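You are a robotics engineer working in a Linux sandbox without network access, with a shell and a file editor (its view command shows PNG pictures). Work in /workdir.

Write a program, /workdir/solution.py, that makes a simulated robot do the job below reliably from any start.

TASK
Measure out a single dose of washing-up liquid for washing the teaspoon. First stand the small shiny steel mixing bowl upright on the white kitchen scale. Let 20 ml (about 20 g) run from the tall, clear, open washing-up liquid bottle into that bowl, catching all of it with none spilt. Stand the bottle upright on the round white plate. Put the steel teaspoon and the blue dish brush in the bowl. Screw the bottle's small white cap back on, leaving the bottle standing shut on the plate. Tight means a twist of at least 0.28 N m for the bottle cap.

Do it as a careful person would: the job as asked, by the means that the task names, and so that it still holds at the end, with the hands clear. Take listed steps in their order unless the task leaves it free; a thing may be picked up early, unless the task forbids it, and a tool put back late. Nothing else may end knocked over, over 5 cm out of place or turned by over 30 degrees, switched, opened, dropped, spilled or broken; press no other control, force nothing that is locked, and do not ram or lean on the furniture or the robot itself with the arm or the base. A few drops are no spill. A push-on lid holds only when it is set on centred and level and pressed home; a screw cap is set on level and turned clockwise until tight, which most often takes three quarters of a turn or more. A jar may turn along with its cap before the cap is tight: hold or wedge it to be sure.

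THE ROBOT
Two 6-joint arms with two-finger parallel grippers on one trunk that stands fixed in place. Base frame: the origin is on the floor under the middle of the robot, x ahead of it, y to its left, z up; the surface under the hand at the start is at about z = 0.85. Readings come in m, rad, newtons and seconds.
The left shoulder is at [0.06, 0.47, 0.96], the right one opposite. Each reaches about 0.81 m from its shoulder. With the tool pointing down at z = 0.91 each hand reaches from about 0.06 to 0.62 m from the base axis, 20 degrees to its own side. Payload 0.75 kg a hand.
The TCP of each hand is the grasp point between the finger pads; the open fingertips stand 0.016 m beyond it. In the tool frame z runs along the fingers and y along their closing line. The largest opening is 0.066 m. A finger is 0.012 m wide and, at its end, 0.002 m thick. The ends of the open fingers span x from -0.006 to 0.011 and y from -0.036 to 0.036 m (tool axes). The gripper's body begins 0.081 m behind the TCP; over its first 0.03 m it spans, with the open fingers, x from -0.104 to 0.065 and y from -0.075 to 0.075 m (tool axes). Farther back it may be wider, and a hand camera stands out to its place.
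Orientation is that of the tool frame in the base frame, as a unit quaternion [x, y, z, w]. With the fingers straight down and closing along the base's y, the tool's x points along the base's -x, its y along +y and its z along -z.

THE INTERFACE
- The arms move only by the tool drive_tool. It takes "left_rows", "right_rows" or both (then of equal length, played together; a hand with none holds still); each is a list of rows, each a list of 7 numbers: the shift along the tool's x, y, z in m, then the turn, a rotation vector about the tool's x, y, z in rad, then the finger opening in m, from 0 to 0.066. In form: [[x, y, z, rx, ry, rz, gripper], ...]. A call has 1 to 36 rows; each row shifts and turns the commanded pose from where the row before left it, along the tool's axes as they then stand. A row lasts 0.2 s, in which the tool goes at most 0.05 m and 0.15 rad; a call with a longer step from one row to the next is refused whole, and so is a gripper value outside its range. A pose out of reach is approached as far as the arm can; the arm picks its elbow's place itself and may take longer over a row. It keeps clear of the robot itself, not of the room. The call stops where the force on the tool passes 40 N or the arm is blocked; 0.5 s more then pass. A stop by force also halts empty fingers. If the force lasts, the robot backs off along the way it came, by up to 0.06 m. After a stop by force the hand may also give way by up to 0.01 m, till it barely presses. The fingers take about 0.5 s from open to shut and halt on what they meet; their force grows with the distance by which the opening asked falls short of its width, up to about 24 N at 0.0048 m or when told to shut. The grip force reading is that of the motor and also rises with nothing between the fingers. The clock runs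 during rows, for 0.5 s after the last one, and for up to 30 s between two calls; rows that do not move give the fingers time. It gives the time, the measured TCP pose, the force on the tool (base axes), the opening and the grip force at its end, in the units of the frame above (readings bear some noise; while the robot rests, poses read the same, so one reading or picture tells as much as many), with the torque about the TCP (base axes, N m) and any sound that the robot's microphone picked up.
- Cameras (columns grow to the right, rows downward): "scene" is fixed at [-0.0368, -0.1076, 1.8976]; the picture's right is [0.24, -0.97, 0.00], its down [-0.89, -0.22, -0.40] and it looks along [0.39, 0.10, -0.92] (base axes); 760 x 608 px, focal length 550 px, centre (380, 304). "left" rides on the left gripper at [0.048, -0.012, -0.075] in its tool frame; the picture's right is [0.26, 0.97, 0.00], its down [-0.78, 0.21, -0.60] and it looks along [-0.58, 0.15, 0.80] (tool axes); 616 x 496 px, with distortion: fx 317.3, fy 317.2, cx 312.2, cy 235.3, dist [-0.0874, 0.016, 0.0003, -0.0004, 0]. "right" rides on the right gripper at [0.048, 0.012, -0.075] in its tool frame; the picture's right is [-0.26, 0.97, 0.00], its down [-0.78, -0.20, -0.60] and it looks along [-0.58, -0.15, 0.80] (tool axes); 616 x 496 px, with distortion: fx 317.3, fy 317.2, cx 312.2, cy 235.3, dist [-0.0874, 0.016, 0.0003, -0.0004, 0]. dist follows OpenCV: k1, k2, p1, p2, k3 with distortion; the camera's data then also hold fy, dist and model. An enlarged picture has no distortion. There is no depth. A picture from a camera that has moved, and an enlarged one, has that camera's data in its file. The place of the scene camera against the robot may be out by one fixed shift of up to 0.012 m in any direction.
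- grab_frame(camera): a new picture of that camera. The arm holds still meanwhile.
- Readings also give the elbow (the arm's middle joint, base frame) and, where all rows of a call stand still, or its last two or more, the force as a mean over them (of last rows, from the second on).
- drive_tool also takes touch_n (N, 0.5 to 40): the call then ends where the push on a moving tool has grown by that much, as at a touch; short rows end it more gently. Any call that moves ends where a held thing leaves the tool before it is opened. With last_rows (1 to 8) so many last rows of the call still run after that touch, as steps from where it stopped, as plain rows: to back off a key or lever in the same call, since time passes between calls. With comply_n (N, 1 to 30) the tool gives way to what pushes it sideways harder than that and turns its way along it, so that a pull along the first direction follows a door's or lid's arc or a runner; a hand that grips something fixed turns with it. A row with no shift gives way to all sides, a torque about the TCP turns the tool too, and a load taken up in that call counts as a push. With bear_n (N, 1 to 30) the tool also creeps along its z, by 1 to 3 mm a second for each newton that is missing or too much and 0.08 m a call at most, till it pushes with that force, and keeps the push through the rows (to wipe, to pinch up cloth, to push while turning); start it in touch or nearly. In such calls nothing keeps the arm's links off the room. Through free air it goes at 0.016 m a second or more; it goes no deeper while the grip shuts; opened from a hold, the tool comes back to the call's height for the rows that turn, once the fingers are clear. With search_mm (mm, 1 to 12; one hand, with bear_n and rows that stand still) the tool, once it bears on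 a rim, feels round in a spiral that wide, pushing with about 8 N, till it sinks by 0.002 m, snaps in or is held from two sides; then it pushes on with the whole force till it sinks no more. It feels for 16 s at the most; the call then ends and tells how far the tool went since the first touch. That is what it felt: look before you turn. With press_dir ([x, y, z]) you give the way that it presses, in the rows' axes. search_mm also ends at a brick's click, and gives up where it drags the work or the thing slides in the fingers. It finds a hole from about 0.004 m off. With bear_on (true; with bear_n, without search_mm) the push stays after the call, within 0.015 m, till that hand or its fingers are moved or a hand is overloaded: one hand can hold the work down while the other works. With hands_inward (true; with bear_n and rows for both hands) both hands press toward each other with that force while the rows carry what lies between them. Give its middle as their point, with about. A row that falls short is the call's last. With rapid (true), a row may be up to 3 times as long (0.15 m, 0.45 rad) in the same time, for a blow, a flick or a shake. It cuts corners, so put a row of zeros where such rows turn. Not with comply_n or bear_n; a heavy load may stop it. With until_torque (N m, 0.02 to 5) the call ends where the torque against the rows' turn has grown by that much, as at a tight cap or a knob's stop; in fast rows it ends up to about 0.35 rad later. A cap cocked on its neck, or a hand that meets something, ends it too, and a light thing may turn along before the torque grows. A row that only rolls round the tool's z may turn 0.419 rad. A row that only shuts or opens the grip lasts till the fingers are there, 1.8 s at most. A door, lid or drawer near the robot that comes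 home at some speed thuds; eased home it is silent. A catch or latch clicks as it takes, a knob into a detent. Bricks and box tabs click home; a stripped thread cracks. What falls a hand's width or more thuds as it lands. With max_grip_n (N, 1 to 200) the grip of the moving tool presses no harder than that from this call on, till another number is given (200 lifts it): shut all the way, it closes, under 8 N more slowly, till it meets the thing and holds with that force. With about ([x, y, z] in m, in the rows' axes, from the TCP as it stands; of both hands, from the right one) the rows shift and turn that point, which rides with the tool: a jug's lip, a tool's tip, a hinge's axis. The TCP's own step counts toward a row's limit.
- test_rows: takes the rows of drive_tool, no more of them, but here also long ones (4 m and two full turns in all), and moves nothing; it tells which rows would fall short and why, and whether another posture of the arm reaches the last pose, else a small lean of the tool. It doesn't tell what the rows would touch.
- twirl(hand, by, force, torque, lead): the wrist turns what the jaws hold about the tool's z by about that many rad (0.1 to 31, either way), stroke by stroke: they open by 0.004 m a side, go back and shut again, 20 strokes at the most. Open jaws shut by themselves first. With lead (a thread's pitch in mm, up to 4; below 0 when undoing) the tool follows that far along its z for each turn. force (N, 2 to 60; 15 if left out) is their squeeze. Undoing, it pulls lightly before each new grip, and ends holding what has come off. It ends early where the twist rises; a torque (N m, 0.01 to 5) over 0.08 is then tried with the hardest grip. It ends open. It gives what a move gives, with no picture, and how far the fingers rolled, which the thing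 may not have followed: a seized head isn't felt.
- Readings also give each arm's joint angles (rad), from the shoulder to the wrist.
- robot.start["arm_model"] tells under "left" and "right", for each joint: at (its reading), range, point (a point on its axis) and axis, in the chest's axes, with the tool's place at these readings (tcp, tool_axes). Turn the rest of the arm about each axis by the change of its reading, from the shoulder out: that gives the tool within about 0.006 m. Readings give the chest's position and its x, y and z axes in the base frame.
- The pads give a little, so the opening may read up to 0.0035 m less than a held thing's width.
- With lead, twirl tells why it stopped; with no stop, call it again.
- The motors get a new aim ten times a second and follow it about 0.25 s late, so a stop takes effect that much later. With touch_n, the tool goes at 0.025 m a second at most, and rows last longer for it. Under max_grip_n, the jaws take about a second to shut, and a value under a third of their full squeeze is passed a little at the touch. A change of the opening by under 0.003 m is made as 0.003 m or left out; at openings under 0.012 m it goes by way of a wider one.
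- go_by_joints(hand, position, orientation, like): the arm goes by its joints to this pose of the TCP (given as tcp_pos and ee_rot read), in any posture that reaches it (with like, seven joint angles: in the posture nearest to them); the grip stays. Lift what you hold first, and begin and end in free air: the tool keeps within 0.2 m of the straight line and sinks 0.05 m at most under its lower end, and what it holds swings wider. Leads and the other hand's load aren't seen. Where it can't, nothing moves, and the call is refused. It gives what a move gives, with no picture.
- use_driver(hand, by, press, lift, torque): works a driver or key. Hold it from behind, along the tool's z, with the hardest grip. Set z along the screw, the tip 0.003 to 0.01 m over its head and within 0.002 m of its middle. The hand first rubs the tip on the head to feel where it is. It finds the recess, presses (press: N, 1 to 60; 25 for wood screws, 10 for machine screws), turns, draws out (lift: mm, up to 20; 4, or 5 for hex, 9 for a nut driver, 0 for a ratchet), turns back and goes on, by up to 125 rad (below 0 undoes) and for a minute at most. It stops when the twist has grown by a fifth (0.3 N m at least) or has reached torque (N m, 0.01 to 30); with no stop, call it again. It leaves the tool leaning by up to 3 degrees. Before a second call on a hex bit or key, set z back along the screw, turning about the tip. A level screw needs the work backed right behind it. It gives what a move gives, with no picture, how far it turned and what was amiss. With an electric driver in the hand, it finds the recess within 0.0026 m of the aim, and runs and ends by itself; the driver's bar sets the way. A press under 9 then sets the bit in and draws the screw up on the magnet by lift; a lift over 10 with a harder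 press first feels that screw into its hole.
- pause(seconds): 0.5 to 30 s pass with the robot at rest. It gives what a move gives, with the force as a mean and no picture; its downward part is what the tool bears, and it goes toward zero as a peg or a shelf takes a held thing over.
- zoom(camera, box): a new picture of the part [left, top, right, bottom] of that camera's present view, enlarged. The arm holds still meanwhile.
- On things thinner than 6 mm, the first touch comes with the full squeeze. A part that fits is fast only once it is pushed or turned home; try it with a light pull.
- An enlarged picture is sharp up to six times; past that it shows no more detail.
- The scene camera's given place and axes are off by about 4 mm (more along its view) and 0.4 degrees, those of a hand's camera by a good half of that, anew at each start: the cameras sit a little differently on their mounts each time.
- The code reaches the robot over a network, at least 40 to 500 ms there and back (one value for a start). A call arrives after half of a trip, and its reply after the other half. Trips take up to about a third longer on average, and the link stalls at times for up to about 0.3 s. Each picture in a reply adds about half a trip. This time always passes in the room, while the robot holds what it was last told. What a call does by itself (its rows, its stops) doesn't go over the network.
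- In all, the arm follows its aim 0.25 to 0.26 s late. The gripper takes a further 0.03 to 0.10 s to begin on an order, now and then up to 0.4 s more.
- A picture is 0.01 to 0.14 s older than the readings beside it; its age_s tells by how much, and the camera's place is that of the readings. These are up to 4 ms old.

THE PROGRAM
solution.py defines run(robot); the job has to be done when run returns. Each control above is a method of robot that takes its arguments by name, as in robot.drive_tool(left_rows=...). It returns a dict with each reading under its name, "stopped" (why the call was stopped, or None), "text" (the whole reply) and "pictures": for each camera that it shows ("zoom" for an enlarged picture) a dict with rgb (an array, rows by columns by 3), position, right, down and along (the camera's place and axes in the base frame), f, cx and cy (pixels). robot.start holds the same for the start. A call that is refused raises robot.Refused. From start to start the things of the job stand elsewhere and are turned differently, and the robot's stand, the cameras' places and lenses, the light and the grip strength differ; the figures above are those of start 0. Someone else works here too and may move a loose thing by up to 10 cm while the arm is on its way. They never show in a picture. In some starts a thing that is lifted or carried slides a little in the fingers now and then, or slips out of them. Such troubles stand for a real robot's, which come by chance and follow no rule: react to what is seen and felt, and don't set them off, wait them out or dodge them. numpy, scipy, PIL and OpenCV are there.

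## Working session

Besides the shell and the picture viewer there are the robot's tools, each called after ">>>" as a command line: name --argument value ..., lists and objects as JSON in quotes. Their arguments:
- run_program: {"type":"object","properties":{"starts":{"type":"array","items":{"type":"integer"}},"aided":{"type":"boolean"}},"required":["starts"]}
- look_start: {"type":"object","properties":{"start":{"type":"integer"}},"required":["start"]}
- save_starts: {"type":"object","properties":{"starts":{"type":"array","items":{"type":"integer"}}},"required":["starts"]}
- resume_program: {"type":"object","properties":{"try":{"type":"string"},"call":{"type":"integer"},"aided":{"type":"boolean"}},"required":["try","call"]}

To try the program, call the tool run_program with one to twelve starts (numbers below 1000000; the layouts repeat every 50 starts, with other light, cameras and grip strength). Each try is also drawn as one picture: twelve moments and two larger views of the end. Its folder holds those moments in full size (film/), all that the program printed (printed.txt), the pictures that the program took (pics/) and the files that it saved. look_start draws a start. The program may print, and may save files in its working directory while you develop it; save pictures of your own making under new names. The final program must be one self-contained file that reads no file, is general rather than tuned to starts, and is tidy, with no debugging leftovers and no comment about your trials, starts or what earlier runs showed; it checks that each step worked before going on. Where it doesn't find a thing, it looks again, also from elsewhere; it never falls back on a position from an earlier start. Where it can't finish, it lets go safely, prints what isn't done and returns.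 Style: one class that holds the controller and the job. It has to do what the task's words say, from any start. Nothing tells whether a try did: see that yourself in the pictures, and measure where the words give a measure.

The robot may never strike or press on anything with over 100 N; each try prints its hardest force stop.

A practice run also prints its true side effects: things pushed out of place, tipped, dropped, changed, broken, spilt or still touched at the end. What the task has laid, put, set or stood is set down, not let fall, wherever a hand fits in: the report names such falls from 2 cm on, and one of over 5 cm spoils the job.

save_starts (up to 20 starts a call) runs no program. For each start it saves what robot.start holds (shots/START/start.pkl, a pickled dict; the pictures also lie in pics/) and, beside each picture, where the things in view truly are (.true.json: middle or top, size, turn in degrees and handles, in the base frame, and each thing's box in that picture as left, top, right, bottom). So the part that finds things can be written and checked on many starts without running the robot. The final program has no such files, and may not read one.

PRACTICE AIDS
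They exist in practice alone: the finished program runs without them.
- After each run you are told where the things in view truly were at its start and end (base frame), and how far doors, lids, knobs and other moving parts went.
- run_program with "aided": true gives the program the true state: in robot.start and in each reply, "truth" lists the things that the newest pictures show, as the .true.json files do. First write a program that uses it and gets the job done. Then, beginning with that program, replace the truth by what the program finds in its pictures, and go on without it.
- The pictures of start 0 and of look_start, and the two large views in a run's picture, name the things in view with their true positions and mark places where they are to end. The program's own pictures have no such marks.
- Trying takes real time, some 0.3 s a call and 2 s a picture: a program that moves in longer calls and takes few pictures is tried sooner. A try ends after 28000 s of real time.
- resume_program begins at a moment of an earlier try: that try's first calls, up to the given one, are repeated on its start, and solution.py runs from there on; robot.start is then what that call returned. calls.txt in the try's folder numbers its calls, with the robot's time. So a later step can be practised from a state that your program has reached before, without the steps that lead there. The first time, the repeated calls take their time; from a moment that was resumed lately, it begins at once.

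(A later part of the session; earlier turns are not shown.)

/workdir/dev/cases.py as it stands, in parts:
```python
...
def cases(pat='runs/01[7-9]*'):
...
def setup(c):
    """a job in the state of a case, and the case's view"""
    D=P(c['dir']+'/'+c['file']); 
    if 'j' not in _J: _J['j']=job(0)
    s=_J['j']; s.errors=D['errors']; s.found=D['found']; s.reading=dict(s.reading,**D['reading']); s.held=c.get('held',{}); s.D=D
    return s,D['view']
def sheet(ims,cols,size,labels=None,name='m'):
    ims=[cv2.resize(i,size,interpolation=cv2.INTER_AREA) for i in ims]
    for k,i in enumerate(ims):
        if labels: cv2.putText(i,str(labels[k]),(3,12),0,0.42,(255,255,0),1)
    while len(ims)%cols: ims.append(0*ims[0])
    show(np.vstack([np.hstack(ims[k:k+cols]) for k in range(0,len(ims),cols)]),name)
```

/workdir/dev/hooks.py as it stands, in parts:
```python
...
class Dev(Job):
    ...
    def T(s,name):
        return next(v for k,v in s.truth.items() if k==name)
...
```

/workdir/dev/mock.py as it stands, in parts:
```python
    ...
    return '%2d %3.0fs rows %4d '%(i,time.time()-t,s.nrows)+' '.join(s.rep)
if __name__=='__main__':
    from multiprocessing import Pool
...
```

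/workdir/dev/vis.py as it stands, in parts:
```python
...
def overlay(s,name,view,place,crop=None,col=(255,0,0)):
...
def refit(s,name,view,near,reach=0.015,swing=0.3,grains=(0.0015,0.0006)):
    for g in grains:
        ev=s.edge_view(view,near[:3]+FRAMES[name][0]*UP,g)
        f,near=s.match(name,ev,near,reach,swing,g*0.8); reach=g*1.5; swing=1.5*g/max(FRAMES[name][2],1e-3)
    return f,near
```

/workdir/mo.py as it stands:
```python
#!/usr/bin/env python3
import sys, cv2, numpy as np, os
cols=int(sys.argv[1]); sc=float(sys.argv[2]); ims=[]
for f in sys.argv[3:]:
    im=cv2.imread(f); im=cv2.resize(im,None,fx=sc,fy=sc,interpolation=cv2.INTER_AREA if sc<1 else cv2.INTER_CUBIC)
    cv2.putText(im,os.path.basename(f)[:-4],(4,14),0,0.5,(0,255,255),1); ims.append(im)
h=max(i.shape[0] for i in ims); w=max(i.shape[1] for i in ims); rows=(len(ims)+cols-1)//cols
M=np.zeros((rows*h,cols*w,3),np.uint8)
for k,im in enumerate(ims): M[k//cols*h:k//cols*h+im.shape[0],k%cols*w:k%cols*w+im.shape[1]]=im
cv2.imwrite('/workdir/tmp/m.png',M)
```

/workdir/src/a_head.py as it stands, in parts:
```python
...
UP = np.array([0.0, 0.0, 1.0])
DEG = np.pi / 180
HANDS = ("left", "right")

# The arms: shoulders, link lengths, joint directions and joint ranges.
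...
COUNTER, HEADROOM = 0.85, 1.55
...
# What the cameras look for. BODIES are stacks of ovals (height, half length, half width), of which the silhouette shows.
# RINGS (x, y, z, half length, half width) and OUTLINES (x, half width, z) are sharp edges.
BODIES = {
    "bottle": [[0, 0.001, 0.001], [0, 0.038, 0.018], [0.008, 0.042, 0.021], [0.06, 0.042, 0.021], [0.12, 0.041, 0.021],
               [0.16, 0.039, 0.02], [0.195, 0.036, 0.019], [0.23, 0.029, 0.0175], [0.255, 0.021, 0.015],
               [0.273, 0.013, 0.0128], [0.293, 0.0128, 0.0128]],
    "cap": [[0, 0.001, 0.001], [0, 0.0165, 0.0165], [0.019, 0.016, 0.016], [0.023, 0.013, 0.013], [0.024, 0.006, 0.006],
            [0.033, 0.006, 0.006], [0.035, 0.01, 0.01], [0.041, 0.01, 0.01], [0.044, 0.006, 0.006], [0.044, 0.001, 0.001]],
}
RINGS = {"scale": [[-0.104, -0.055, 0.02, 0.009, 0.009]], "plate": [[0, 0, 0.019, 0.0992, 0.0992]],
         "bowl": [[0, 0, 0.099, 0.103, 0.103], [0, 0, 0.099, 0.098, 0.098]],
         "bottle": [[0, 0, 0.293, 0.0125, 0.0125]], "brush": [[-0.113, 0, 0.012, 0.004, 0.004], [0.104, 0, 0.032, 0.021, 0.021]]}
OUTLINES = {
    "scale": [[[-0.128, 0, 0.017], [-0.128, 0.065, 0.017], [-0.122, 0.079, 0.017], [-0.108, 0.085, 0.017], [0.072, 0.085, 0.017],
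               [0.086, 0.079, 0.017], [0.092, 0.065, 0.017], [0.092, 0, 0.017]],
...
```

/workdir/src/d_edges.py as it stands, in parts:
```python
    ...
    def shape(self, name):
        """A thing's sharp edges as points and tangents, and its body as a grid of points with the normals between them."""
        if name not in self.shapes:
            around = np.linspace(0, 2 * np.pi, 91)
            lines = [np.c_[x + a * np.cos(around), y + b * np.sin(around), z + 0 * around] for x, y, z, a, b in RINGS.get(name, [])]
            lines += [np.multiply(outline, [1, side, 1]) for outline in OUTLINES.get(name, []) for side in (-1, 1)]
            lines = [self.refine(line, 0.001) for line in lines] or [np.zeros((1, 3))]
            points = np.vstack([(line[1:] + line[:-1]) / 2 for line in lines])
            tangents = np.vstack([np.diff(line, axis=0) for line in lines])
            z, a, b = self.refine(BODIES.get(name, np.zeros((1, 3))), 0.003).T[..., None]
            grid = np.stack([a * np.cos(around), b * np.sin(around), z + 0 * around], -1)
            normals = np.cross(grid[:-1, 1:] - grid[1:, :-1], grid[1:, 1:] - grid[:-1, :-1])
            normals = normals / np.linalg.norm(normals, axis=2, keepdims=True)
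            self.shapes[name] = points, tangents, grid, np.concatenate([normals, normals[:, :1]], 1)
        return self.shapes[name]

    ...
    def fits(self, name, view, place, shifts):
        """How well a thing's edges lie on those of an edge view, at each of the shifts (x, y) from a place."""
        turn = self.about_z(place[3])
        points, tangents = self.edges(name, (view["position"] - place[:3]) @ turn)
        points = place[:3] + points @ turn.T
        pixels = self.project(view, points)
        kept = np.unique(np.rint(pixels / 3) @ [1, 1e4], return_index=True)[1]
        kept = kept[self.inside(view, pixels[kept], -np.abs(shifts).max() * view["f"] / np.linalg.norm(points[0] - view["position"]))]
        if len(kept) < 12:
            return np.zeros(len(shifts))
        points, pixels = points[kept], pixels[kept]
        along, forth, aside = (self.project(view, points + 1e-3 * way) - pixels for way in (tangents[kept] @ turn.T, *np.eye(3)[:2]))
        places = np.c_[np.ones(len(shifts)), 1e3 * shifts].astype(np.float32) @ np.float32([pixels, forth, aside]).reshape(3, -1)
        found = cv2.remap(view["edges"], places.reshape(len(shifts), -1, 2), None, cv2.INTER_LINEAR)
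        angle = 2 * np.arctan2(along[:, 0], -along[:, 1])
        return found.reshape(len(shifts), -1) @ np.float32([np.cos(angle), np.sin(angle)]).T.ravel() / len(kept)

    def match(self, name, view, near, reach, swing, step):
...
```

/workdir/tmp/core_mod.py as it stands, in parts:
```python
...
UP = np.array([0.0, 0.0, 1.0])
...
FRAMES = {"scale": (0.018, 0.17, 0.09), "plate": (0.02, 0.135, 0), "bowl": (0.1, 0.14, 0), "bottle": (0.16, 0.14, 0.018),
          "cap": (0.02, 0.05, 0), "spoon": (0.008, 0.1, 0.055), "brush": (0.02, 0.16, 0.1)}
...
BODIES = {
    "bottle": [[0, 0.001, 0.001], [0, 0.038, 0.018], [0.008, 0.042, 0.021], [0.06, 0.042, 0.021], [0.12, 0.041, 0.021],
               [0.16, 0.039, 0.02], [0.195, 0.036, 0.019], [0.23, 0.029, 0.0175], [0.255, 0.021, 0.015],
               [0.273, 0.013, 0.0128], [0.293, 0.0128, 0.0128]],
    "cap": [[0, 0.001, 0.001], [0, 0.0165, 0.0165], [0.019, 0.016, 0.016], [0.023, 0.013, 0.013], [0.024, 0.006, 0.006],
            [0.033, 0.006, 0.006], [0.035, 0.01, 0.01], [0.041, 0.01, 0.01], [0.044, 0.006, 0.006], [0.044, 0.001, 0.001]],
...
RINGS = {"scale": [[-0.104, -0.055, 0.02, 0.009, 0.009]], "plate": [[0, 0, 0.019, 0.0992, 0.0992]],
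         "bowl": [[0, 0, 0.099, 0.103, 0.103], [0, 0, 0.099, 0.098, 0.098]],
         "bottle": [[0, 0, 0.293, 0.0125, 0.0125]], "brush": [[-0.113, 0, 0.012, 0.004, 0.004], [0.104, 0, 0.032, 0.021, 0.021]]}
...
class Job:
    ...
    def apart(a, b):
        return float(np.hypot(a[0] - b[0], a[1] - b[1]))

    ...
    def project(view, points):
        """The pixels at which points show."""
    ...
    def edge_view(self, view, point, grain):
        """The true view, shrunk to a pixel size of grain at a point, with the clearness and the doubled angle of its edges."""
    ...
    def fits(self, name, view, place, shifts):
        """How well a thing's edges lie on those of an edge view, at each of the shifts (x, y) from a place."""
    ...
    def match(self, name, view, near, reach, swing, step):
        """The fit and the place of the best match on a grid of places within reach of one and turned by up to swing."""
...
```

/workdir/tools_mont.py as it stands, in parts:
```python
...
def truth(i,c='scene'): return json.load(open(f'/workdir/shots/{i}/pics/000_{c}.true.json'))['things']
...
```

View /workdir/tmp/m.png

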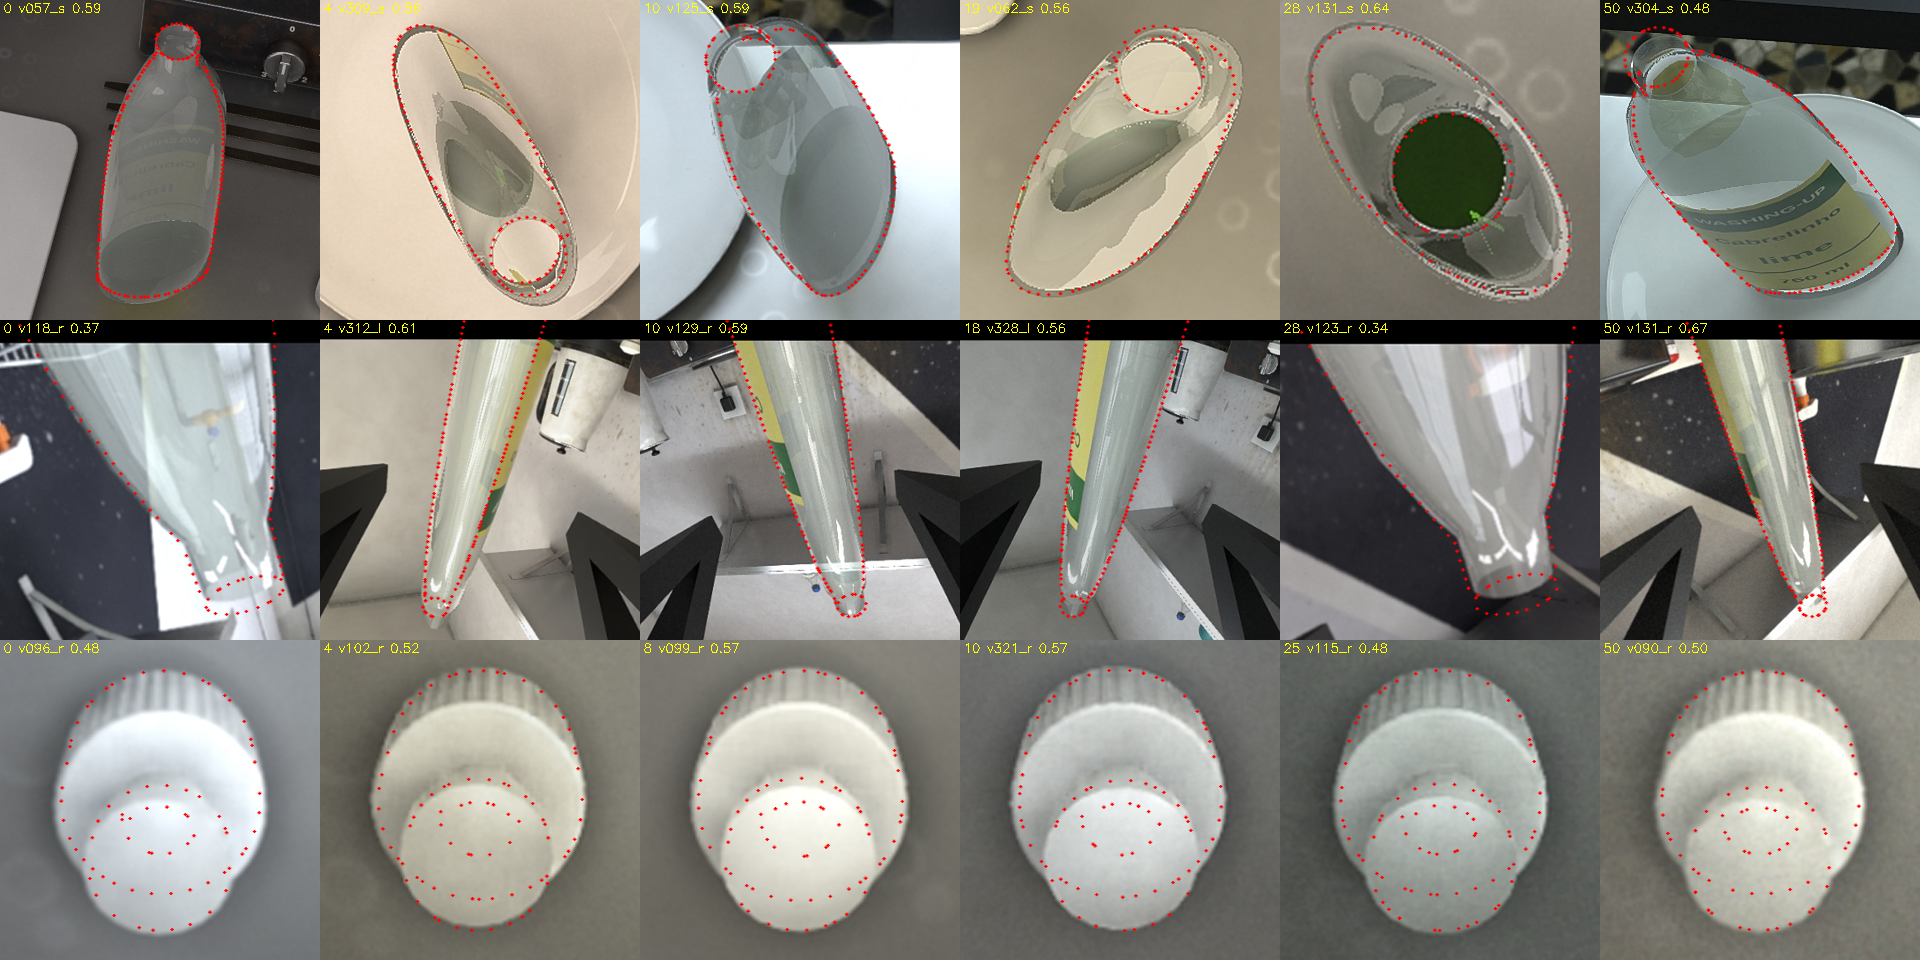

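```bash
cd /workdir && cat > tmp/opt.py <<'E'
from dev.vis import *
import core_mod as M
name=sys.argv[1]
C=[c for c in cases() if c['kind']=='locate' and int(c['file'][1:4])>45]
# per-run offset of the calibrated frame, from the plate, scale and spoon
off={}
for c in C:
    if c['cam']=='scene' and c['name'] in('plate','scale','spoon') and c['fresh']:
        s,v=setup(c); f,p=refit(s,c['name'],v,c['true'],grains=(0.002,0.0008)); off.setdefault(c['run'],[]).append((p-c['true'])[:2])
off={k:np.r_[np.median(v,0),0,0] for k,v in off.items()}
pickle.dump(off,open('tmp/off.pkl','wb'))
L=[c for c in C if c['name']==name and (c['fresh'] or name=='cap')]
V=[]
for c in L:
    s,v=setup(c); p=c['true']+off[c['run']]
    if name=='cap':
        f,p=refit(s,name,v,p)
        if f<0.4: continue
    V.append([c,[s.edge_view(v,p[:3]+FRAMES[name][0]*UP,g) for g in(0.0012,0.0005)],p,p])
print(len(V))
if name=='bottle':
    x=np.array([0.039,0.019,0.043,0.022,0.043,0.022,0.042,0.022,0.040,0.021,0.037,0.02,0.030,0.018,0.022,0.0155,0.0135,0.273,0.0135,0.292,0.0125])
    def setx(x):
        M.BODIES['bottle']=[[0,0.001,0.001],[0,*x[0:2]],[0.008,*x[2:4]],[0.06,*x[4:6]],[0.12,*x[6:8]],[0.16,*x[8:10]],[0.195,*x[10:12]],[0.23,*x[12:14]],[0.255,*x[14:16]],[x[17],x[16],x[16]],[x[19],x[18],x[18]]]
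        M.RINGS['bottle']=[[0,0,x[19],x[20],x[20]]]; s.shapes.clear()
else:
    x=np.array([0.0165,0.0165,0.021,0.009,0.036,0.0105,0.040,0.009,0.043,0.0165,0.021])
    def setx(x):
        M.BODIES['cap']=[[0,0.001,0.001],[0,x[0],x[0]],[x[2],x[1],x[1]],[x[2]+0.003,0.001,0.001],[x[4]-0.001,0.001,0.001],[x[4],x[3],x[3]],[x[6],x[5],x[5]],[x[8],x[7],x[7]],[0.0441,0.001,0.001]]
        M.RINGS['cap']=[[0,0,x[10],x[9],x[9]]]; s.shapes.clear()
tk=np.array([-1,0,1])*0.0004; SH=np.stack(np.meshgrid(tk,tk),-1).reshape(-1,2)
def score(x,k):
    setx(x); return np.mean([s.fits(name,a[1][k],a[2],SH).max() for a in V])
for rnd,(k,d) in enumerate([(0,0.001),(0,0.0007),(1,0.0005),(1,0.0004),(1,0.0003),(1,0.0002)]):
    setx(x)
    for a in V:
        f,a[2]=s.match(name,a[1][k],a[3] if name=='bottle' else a[2],0.003,0.03,0.0004)
    best=score(x,k)
    for i in range(len(x)):
        for sg in(1,-1):
            moved=False
            for _ in range(4):
                y=x.copy(); y[i]+=sg*d; sc=score(y,k)
                if sc<=best: break
                x,best,moved=y,sc,True
            if moved: break
    print(rnd,round(best,3),(x*1e3).round(1),flush=True)
setx(x); print(np.round(M.BODIES[name],4).tolist(),np.round(M.RINGS[name],4).tolist())
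ims=[];lab=[]
for a in V[::len(V)//12][:12]:
    s,v=setup(a[0]); ims.append(overlay(s,name,v,a[2],300))
sheet(ims,6,(300,300),name=name)
E
(./py tmp/opt.py cap > tmp/cap.txt 2>&1 &) ; sleep 1; ./py tmp/opt.py bottle; cat tmp/cap.txt; ./py mo.py 1 1 tmp/bottle.png tmp/cap.png
```

```text
73
0 0.645 [ 41.   20.   41.   22.   43.   22.   42.   22.   40.   21.   38.   20.   33.   19.   25.   16.5  15.5 275.   11.5 291.   12.5]
1 0.67 [ 41.   19.3  41.7  21.3  42.3  22.7  42.   22.   40.   21.   38.   20.   33.   18.3  25.   17.2  14.8 275.7  11.5 290.3  11.8]
2 0.635 [ 41.   20.3  42.2  20.8  42.8  22.7  41.5  22.   40.5  21.   38.5  20.   33.5  18.3  25.5  17.2  14.8 275.2  11.5 291.3  11.8]
3 0.638 [ 41.   20.7  42.2  21.2  42.8  22.7  41.5  22.   40.5  21.   38.5  20.   33.5  18.3  25.9  17.2  14.8 275.6  11.5 291.3  11.8]
4 0.64 [ 40.4  20.7  42.2  21.2  42.8  22.7  41.5  22.   40.5  21.3  38.5  20.   33.8  18.3  25.9  17.2  14.8 275.6  11.5 291.6  11.8]
5 0.642 [ 40.4  20.7  42.2  21.6  42.8  22.7  41.3  22.   40.3  21.3  38.5  20.2  34.   18.3  25.9  17.4  15.  275.6  11.5 291.6  11.8]
[[0.0, 0.001, 0.001], [0.0, 0.0404, 0.0207], [0.008, 0.0422, 0.0216], [0.06, 0.0428, 0.0227], [0.12, 0.0413, 0.022], [0.16, 0.0403, 0.0213], [0.195, 0.0385, 0.0202], [0.23, 0.034, 0.0183], [0.255, 0.0259, 0.0174], [0.2756, 0.015, 0.015], [0.2916, 0.0115, 0.0115]] [[0.0, 0.0, 0.2916, 0.0118, 0.0118]]
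52
0 0.756 [15.5 15.5 23.   7.  34.  10.5 41.   8.  44.  16.5 22. ]
1 0.765 [15.5 15.5 23.   4.2 31.2 10.5 42.4  8.  44.  16.5 22. ]
2 0.753 [16.5 16.  23.   3.7 29.2 10.5 41.4  7.5 44.  16.5 22.5]
3 0.761 [16.5 16.  23.4  2.1 29.2 10.5 41.4  7.5 44.  16.5 22.5]
4 0.76 [16.5 16.  23.4  2.1 29.2 10.5 41.4  7.5 44.  16.5 22.8]
5 0.761 [16.5 16.  23.6  1.9 29.2 10.5 41.4  7.5 44.  16.5 22.6]
[[0.0, 0.001, 0.001], [0.0, 0.0165, 0.0165], [0.0236, 0.016, 0.016], [0.0266, 0.001, 0.001], [0.0282, 0.001, 0.001], [0.0292, 0.0019, 0.0019], [0.0414, 0.0105, 0.0105], [0.044, 0.0075, 0.0075], [0.0441, 0.001, 0.001]] [[0.0, 0.0, 0.0226, 0.0165, 0.0165]]
```

View /workdir/tmp/m.png

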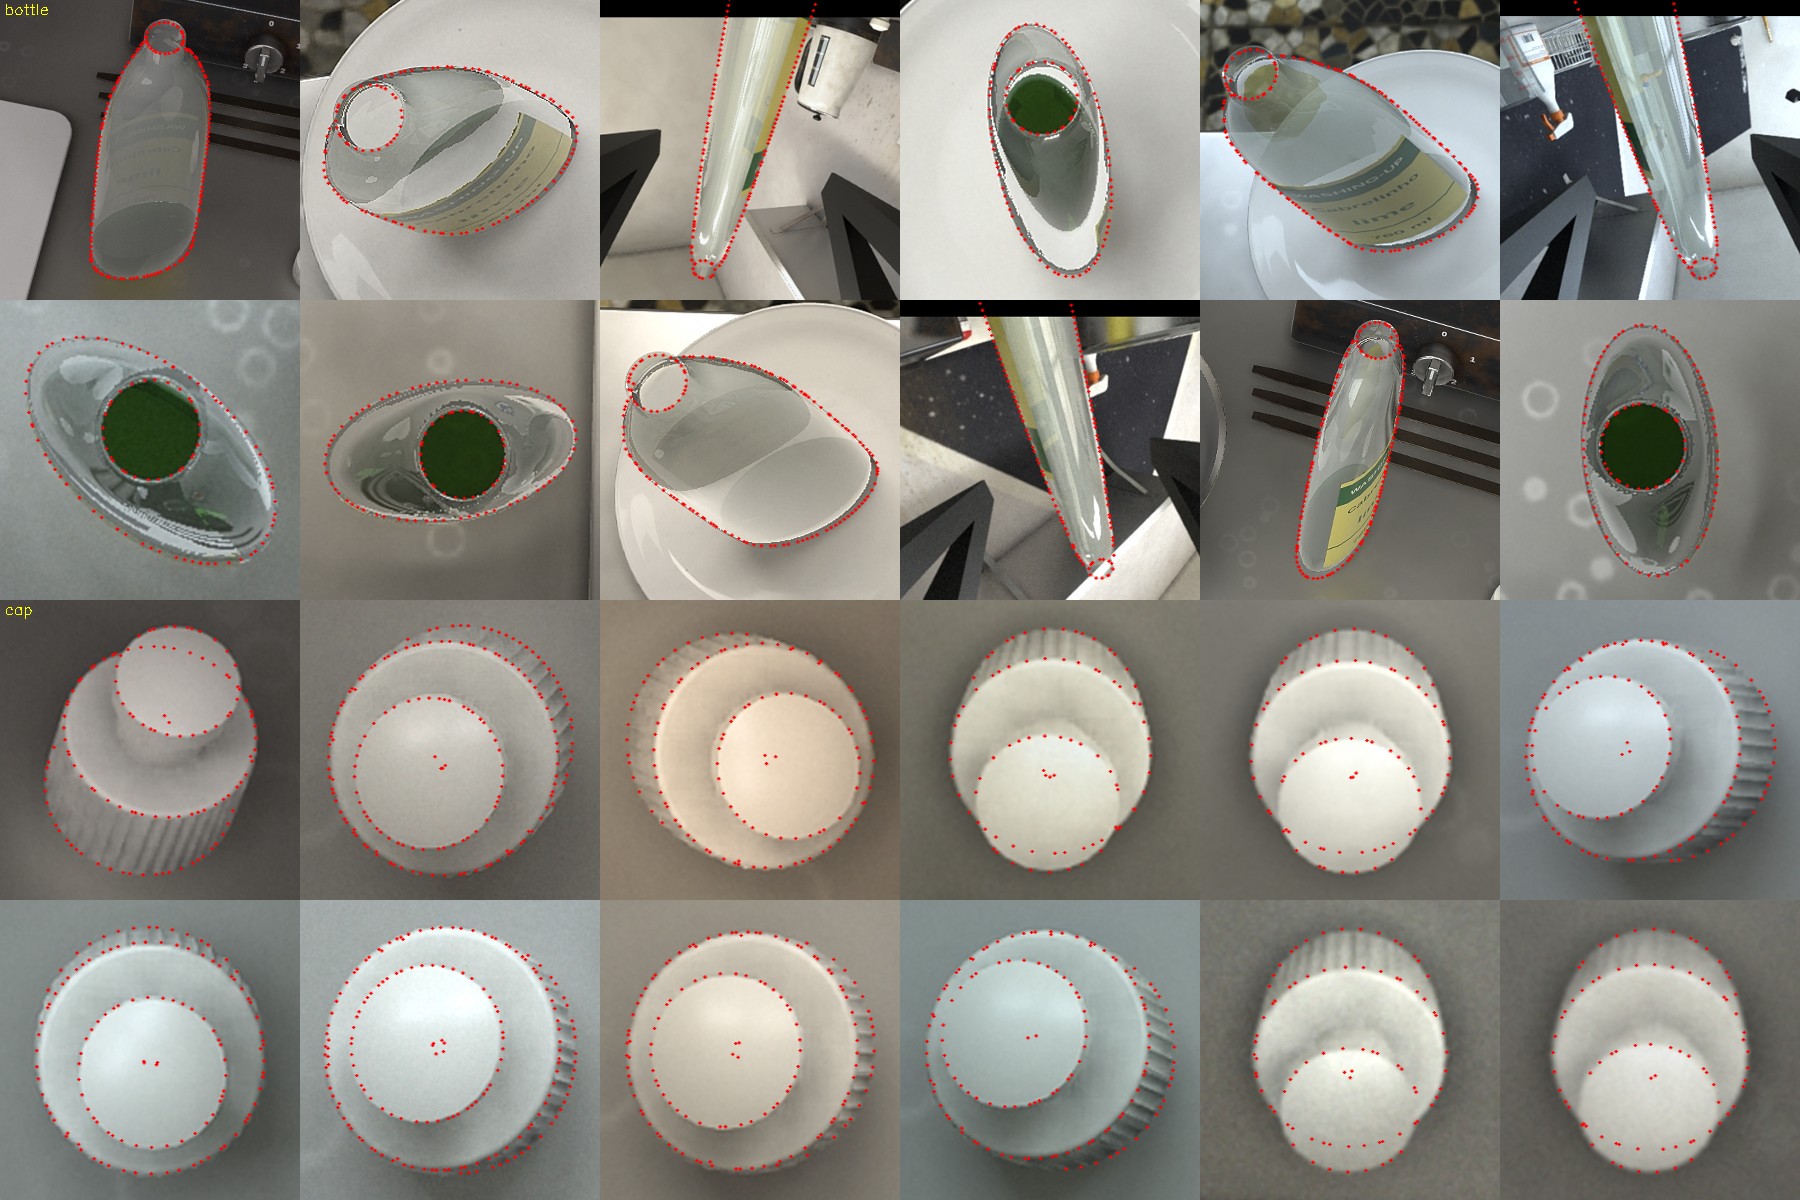

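>>> save_starts --starts '[50,51,52,53,54,55,56,57,58,59,60,61,62,63,64,65,66,67,68,69]'

```text
shots/50: start.pkl, pics/000_scene.true.json, pics/000_right.true.json, pics/000_left.true.json
shots/51: start.pkl, pics/000_scene.true.json, pics/000_right.true.json, pics/000_left.true.json
shots/52: start.pkl, pics/000_scene.true.json, pics/000_right.true.json, pics/000_left.true.json
shots/53: start.pkl, pics/000_scene.true.json, pics/000_right.true.json, pics/000_left.true.json
shots/54: start.pkl, pics/000_scene.true.json, pics/000_right.true.json, pics/000_left.true.json
shots/55: start.pkl, pics/000_scene.true.json, pics/000_right.true.json, pics/000_left.true.json
shots/56: start.pkl, pics/000_scene.true.json, pics/000_right.true.json, pics/000_left.true.json
shots/57: start.pkl, pics/000_scene.true.json, pics/000_right.true.json, pics/000_left.true.json
shots/58: start.pkl, pics/000_scene.true.json, pics/000_right.true.json, pics/000_left.true.json
shots/59: start.pkl, pics/000_scene.true.json, pics/000_right.true.json, pics/000_left.true.json
shots/60: start.pkl, pics/000_scene.true.json, pics/000_right.true.json, pics/000_left.true.json
shots/61: start.pkl, pics/000_scene.true.json, pics/000_right.true.json, pics/000_left.true.json
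shots/62: start.pkl, pics/000_scene.true.json, pics/000_right.true.json, pics/000_left.true.json
shots/63: start.pkl, pics/000_scene.true.json, pics/000_right.true.json, pics/000_left.true.json
shots/64: start.pkl, pics/000_scene.true.json, pics/000_right.true.json, pics/000_left.true.json
shots/65: start.pkl, pics/000_scene.true.json, pics/000_right.true.json, pics/000_left.true.json
shots/66: start.pkl, pics/000_scene.true.json, pics/000_right.true.json, pics/000_left.true.json
shots/67: start.pkl, pics/000_scene.true.json, pics/000_right.true.json, pics/000_left.true.json
shots/68: start.pkl, pics/000_scene.true.json, pics/000_right.true.json, pics/000_left.true.json
shots/69: start.pkl, pics/000_scene.true.json, pics/000_right.true.json, pics/000_left.true.json
```

>>> save_starts --starts '[70,71,72,73,74,75,76,77,78,79,80,81,82,83,84,85,86,87,88,89]'

```text
shots/70: start.pkl, pics/000_scene.true.json, pics/000_right.true.json, pics/000_left.true.json
shots/71: start.pkl, pics/000_scene.true.json, pics/000_right.true.json, pics/000_left.true.json
shots/72: start.pkl, pics/000_scene.true.json, pics/000_right.true.json, pics/000_left.true.json
shots/73: start.pkl, pics/000_scene.true.json, pics/000_right.true.json, pics/000_left.true.json
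shots/74: start.pkl, pics/000_scene.true.json, pics/000_right.true.json, pics/000_left.true.json
shots/75: start.pkl, pics/000_scene.true.json, pics/000_right.true.json, pics/000_left.true.json
shots/76: start.pkl, pics/000_scene.true.json, pics/000_right.true.json, pics/000_left.true.json
shots/77: start.pkl, pics/000_scene.true.json, pics/000_right.true.json, pics/000_left.true.json
shots/78: start.pkl, pics/000_scene.true.json, pics/000_right.true.json, pics/000_left.true.json
shots/79: start.pkl, pics/000_scene.true.json, pics/000_right.true.json, pics/000_left.true.json
shots/80: start.pkl, pics/000_scene.true.json, pics/000_right.true.json, pics/000_left.true.json
shots/81: start.pkl, pics/000_scene.true.json, pics/000_right.true.json, pics/000_left.true.json
shots/82: start.pkl, pics/000_scene.true.json, pics/000_right.true.json, pics/000_left.true.json
shots/83: start.pkl, pics/000_scene.true.json, pics/000_right.true.json, pics/000_left.true.json
shots/84: start.pkl, pics/000_scene.true.json, pics/000_right.true.json, pics/000_left.true.json
shots/85: start.pkl, pics/000_scene.true.json, pics/000_right.true.json, pics/000_left.true.json
shots/86: start.pkl, pics/000_scene.true.json, pics/000_right.true.json, pics/000_left.true.json
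shots/87: start.pkl, pics/000_scene.true.json, pics/000_right.true.json, pics/000_left.true.json
shots/88: start.pkl, pics/000_scene.true.json, pics/000_right.true.json, pics/000_left.true.json
shots/89: start.pkl, pics/000_scene.true.json, pics/000_right.true.json, pics/000_left.true.json
```

```bash
cd /workdir && python3 - <<'E'
p='/workdir/src/a_head.py'; t=open(p).read()
a=t.index('BODIES = {'); b=t.index('OUTLINES = {\n')
t=t[:a]+'''BODIES = {
    "bottle": [[0, 0.001, 0.001], [0, 0.0404, 0.0205], [0.008, 0.0422, 0.0216], [0.06, 0.0428, 0.0225], [0.12, 0.0415, 0.022],
               [0.16, 0.0403, 0.0213], [0.195, 0.0385, 0.0202], [0.23, 0.034, 0.0185], [0.255, 0.0259, 0.017],
               [0.2756, 0.0142, 0.0142], [0.292, 0.0132, 0.0132]],
    "cap": [[0, 0.001, 0.001], [0, 0.0165, 0.0165], [0.023, 0.016, 0.016]],
}
RINGS = {"scale": [[-0.104, -0.055, 0.02, 0.009]], "plate": [[0, 0, 0.019, 0.0992]],
         "bowl": [[0, 0, 0.099, 0.103], [0, 0, 0.099, 0.098]], "bottle": [[0, 0, 0.292, 0.0118]],
         "cap": [[0, 0, 0.0227, 0.0163], [0, 0, 0.0414, 0.0105]], "brush": [[-0.113, 0, 0.012, 0.004], [0.104, 0, 0.032, 0.021]]}
'''+t[b:]
t=t.replace("RINGS (x, y, z, half length, half width)","RINGS (x, y, z, radius)")
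open(p,'w').write(t)
p='/workdir/src/d_edges.py'; t=open(p).read()
t=t.replace("np.c_[x + a * np.cos(around), y + b * np.sin(around), z + 0 * around] for x, y, z, a, b in","np.c_[x + r * np.cos(around), y + r * np.sin(around), z + 0 * around] for x, y, z, r in")
open(p,'w').write(t)
E
cat > tmp/a.py <<'E'
from dev.vis import *
N={'scale':'kitchen scale pan','plate':'side plate','bowl':'steel mixing bowl','bottle':'washing-up liquid bottle','cap':'bottle cap','spoon':'teaspoon','brush':'dish brush'}
for n in N:
    A=[]
    for i in range(40):
        t={a['name']:a for a in truth(i)}; a=t.get(N[n])
        if a: A.append([*(a.get('centre') or a['top'])[:2],a['yaw']])
    A=np.array(A); print(n,len(A),A.min(0),A.max(0))
E
./py tmp/a.py
```

```text
scale 40 [  0.518   0.02  -90.   ] [  0.618   0.17  -90.   ]
plate 40 [   0.316   -0.459 -178.   ] [  0.526  -0.171 177.   ]
bowl 40 [  0.46   0.23 -90.  ] [  0.56   0.38 -90.  ]
bottle 40 [   0.324   -0.192 -178.   ] [  0.663   0.023 175.   ]
cap 5 [  0.52  -0.28 -90.  ] [  0.57  -0.23 -90.  ]
spoon 40 [   0.285   -0.132 -174.   ] [  0.425   0.093 177.   ]
brush 40 [   0.275    0.147 -105.   ] [  0.402   0.415 107.   ]
```

```bash
cd /workdir && cat > tmp/srch.py <<'E'
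from dev.vis import *
N={'scale':'kitchen scale pan','plate':'side plate','bowl':'steel mixing bowl','bottle':'washing-up liquid bottle','cap':'bottle cap','spoon':'teaspoon','brush':'dish brush'}
G={'scale':0.003,'plate':0.004,'bowl':0.003,'bottle':0.002,'cap':0.0017,'spoon':0.002,'brush':0.004}
def search(s,name,view):
    ev=s.edge_view(view,np.array([0.48,0,COUNTER]),G[name]); out=[]
    for x in np.arange(0.28,0.7,0.13):
        for y in np.arange(-0.56,0.5,0.13):
            out.append(s.match(name,ev,np.array([x,y,COUNTER,0]),0.065,0.1 if name=='scale' else np.pi,1.5*G[name]))
    return sorted(out,key=lambda a:-a[0])
if __name__=='__main__':
  for name in sys.argv[1:]:
    R=[];t0=time.time()
    for i in list(range(0,40,2))+list(range(51,90,2)):
        s=job(i); T={a['name']:a for a in truth(i)}; a=T.get(N[name])
        p=np.array(T[N['scale']]['top'])+[0,-0.3,0] if name=='cap' else np.array(a.get('centre') or a['top'])
        r=search(s,name,s.cameras['scene']); d=np.array([s.apart(q,p) for f,q in r]); 
        k=np.argmax(d<0.025) if (d<0.025).any() else -1; w=np.argmax(d>0.04)
        R.append((i,k,r[k][0] if k>=0 else 0,r[w][0]))
    R=np.array(R); print(name,'%.1fs'%((time.time()-t0)/len(R)),'true',np.percentile(R[:,2],[0,10,50]).round(2),'false',np.percentile(R[:,3],[50,90,100]).round(2),'not first',[(int(a[0]),int(a[1]),round(a[2],2),round(a[3],2)) for a in R.tolist() if a[1]!=0],flush=True)
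E
export OMP_NUM_THREADS=1; (./py tmp/srch.py scale plate bowl cap bottle > tmp/1.txt 2>&1 &); sleep 1; ./py tmp/srch.py brush spoon; cat tmp/1.txt
```

```text
brush 1.8s true [0.46 0.56 0.62] false [0.53 0.61 0.64] not first [(8, 1, 0.56, 0.56), (20, 1, 0.62, 0.64), (30, 1, 0.6, 0.64), (51, 3, 0.49, 0.52), (55, 1, 0.54, 0.61), (59, 1, 0.61, 0.61), (69, 4, 0.49, 0.53), (71, 1, 0.59, 0.62), (79, 7, 0.46, 0.56)]
spoon 3.7s true [0.   0.43 0.6 ] false [0.58 0.67 0.79] not first [(0, 8, 0.5, 0.62), (2, 5, 0.53, 0.56), (8, 1, 0.59, 0.76), (14, 1, 0.65, 0.71), (20, 1, 0.61, 0.79), (24, -1, 0.0, 0.59), (32, 1, 0.72, 0.75), (36, -1, 0.0, 0.61), (51, 6, 0.52, 0.57), (57, 2, 0.53, 0.55), (61, 7, 0.55, 0.56), (65, 27, 0.42, 0.6), (67, 7, 0.53, 0.61), (71, 2, 0.59, 0.61), (73, 13, 0.46, 0.62), (75, 10, 0.48, 0.55), (79, 5, 0.54, 0.6), (83, 5, 0.54, 0.57), (87, -1, 0.0, 0.6), (89, 12, 0.43, 0.55)]
scale 0.2s true [0.64 0.73 0.82] false [0.33 0.39 0.42] not first []
plate 0.0s true [0.68 0.69 0.81] false [0.54 0.64 0.67] not first []
bowl 0.1s true [0.63 0.71 0.78] false [0.41 0.46 0.48] not first []
cap 0.1s true [0.   0.58 0.73] false [0.42 0.64 0.69] not first [(67, -1, 0.0, 0.39)]
bottle 1.2s true [0.44 0.49 0.57] false [0.38 0.43 0.47] not first []
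```

```bash
cd /workdir && python3 - <<'E'
p='/workdir/src/d_edges.py'; t=open(p).read()
t=t.replace('''        return found.reshape(len(shifts), -1) @ np.float32([np.cos(angle), np.sin(angle)]).T.ravel() / len(kept)
''','''        ways = np.float32([np.cos(angle), np.sin(angle)]).T
        weights = ways - ALPHA * ways.mean(0)
        return found.reshape(len(shifts), -1) @ weights.ravel() / (weights * ways).sum()
''')
open(p,'w').write(t)
p='/workdir/src/a_head.py'; t=open(p).read()
t=t.replace("DEG = np.pi / 180\n","DEG = np.pi / 180\nimport os; ALPHA = float(os.environ.get('ALPHA', 0.8))\n")
open(p,'w').write(t)
E
export OMP_NUM_THREADS=1; (ALPHA=1 ./py tmp/srch.py brush spoon > tmp/1.txt 2>&1 &); sleep 1; ALPHA=0.75 ./py tmp/srch.py brush spoon; sleep 5; cat tmp/1.txt
```

```text
brush 1.9s true [0.   0.47 0.52] false [0.4  0.43 0.45] not first [(51, 2, 0.39, 0.4), (69, -1, 0.0, 0.39), (79, 9, 0.34, 0.43)]
spoon 4.1s true [0.39 0.46 0.57] false [0.47 0.5  0.65] not first [(8, 2, 0.52, 0.53), (24, 13, 0.39, 0.48), (36, 11, 0.39, 0.46), (65, 6, 0.41, 0.48), (87, 3, 0.43, 0.47)]
brush 1.9s true [0.   0.4  0.47] false [0.43 0.48 2.22] not first [(0, 2, 0.43, 0.48), (4, 1, 0.42, 0.44), (8, 3, 0.39, 0.48), (24, 1, 0.45, 0.47), (30, 1, 0.51, 2.22), (51, 13, 0.34, 0.42), (55, 1, 0.44, 0.46), (69, -1, 0.0, 0.44), (79, 21, 0.32, 0.43), (83, 2, 0.44, 0.48), (87, 1, 0.46, 0.48)]
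spoon 4.1s true [0.   0.42 0.52] false [0.53 0.6  0.63] not first [(0, 3, 0.47, 0.6), (4, 1, 0.54, 0.61), (6, 1, 0.49, 0.5), (8, 6, 0.47, 0.62), (12, 2, 0.52, 0.56), (24, 12, 0.4, 0.53), (36, -1, 0.0, 0.48), (51, 3, 0.51, 0.58), (53, 6, 0.48, 0.63), (57, 1, 0.52, 0.55), (59, 1, 0.57, 0.58), (63, 1, 0.52, 0.57), (65, -1, 0.0, 0.52), (67, 3, 0.47, 0.52), (73, 4, 0.47, 0.58), (75, 1, 0.52, 0.52), (79, 13, 0.42, 0.57), (81, 2, 0.46, 0.55), (83, 3, 0.47, 0.55), (87, 7, 0.42, 0.53), (89, 4, 0.49, 0.51)]
```

```bash
cd /workdir && cat > tmp/a.py <<'E'
import os; os.environ['ALPHA']='0.6'
from tmp.srch import *
ims=[];lab=[]
for name,I in(('spoon',(8,24,36,65,87,73)),('brush',(51,69,79)),('cap',(67,))):
  for i in I:
    s=job(i); T={a['name']:a for a in truth(i)}; a=T.get(N[name]); v=s.cameras['scene']
    p=np.r_[np.array(T[N['scale']]['top'])[:2]+[0,-0.3],COUNTER,0] if name=='cap' else np.r_[a['centre'][:2],COUNTER,a['yaw']*DEG]
    r=search(s,name,v); w=[q for q in r if s.apart(q[1],p)>0.04][0]
    f,q=s.match(name,s.edge_view(v,p[:3],G[name]),p,0.015,0.1,0.001)
    for f,q in((f,q),w):
        c=s.project(v,q[:3]); im=cv2.getRectSubPix(v['rgb'],(130,130),tuple(c)); ims.append(cv2.resize(im,(300,300),interpolation=cv2.INTER_CUBIC)); lab.append('%d %.2f %s'%(i,f,q[:2].round(2)))
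sheet(ims,6,(300,300),lab)
E
./py tmp/a.py
```

```text
(no output)
```

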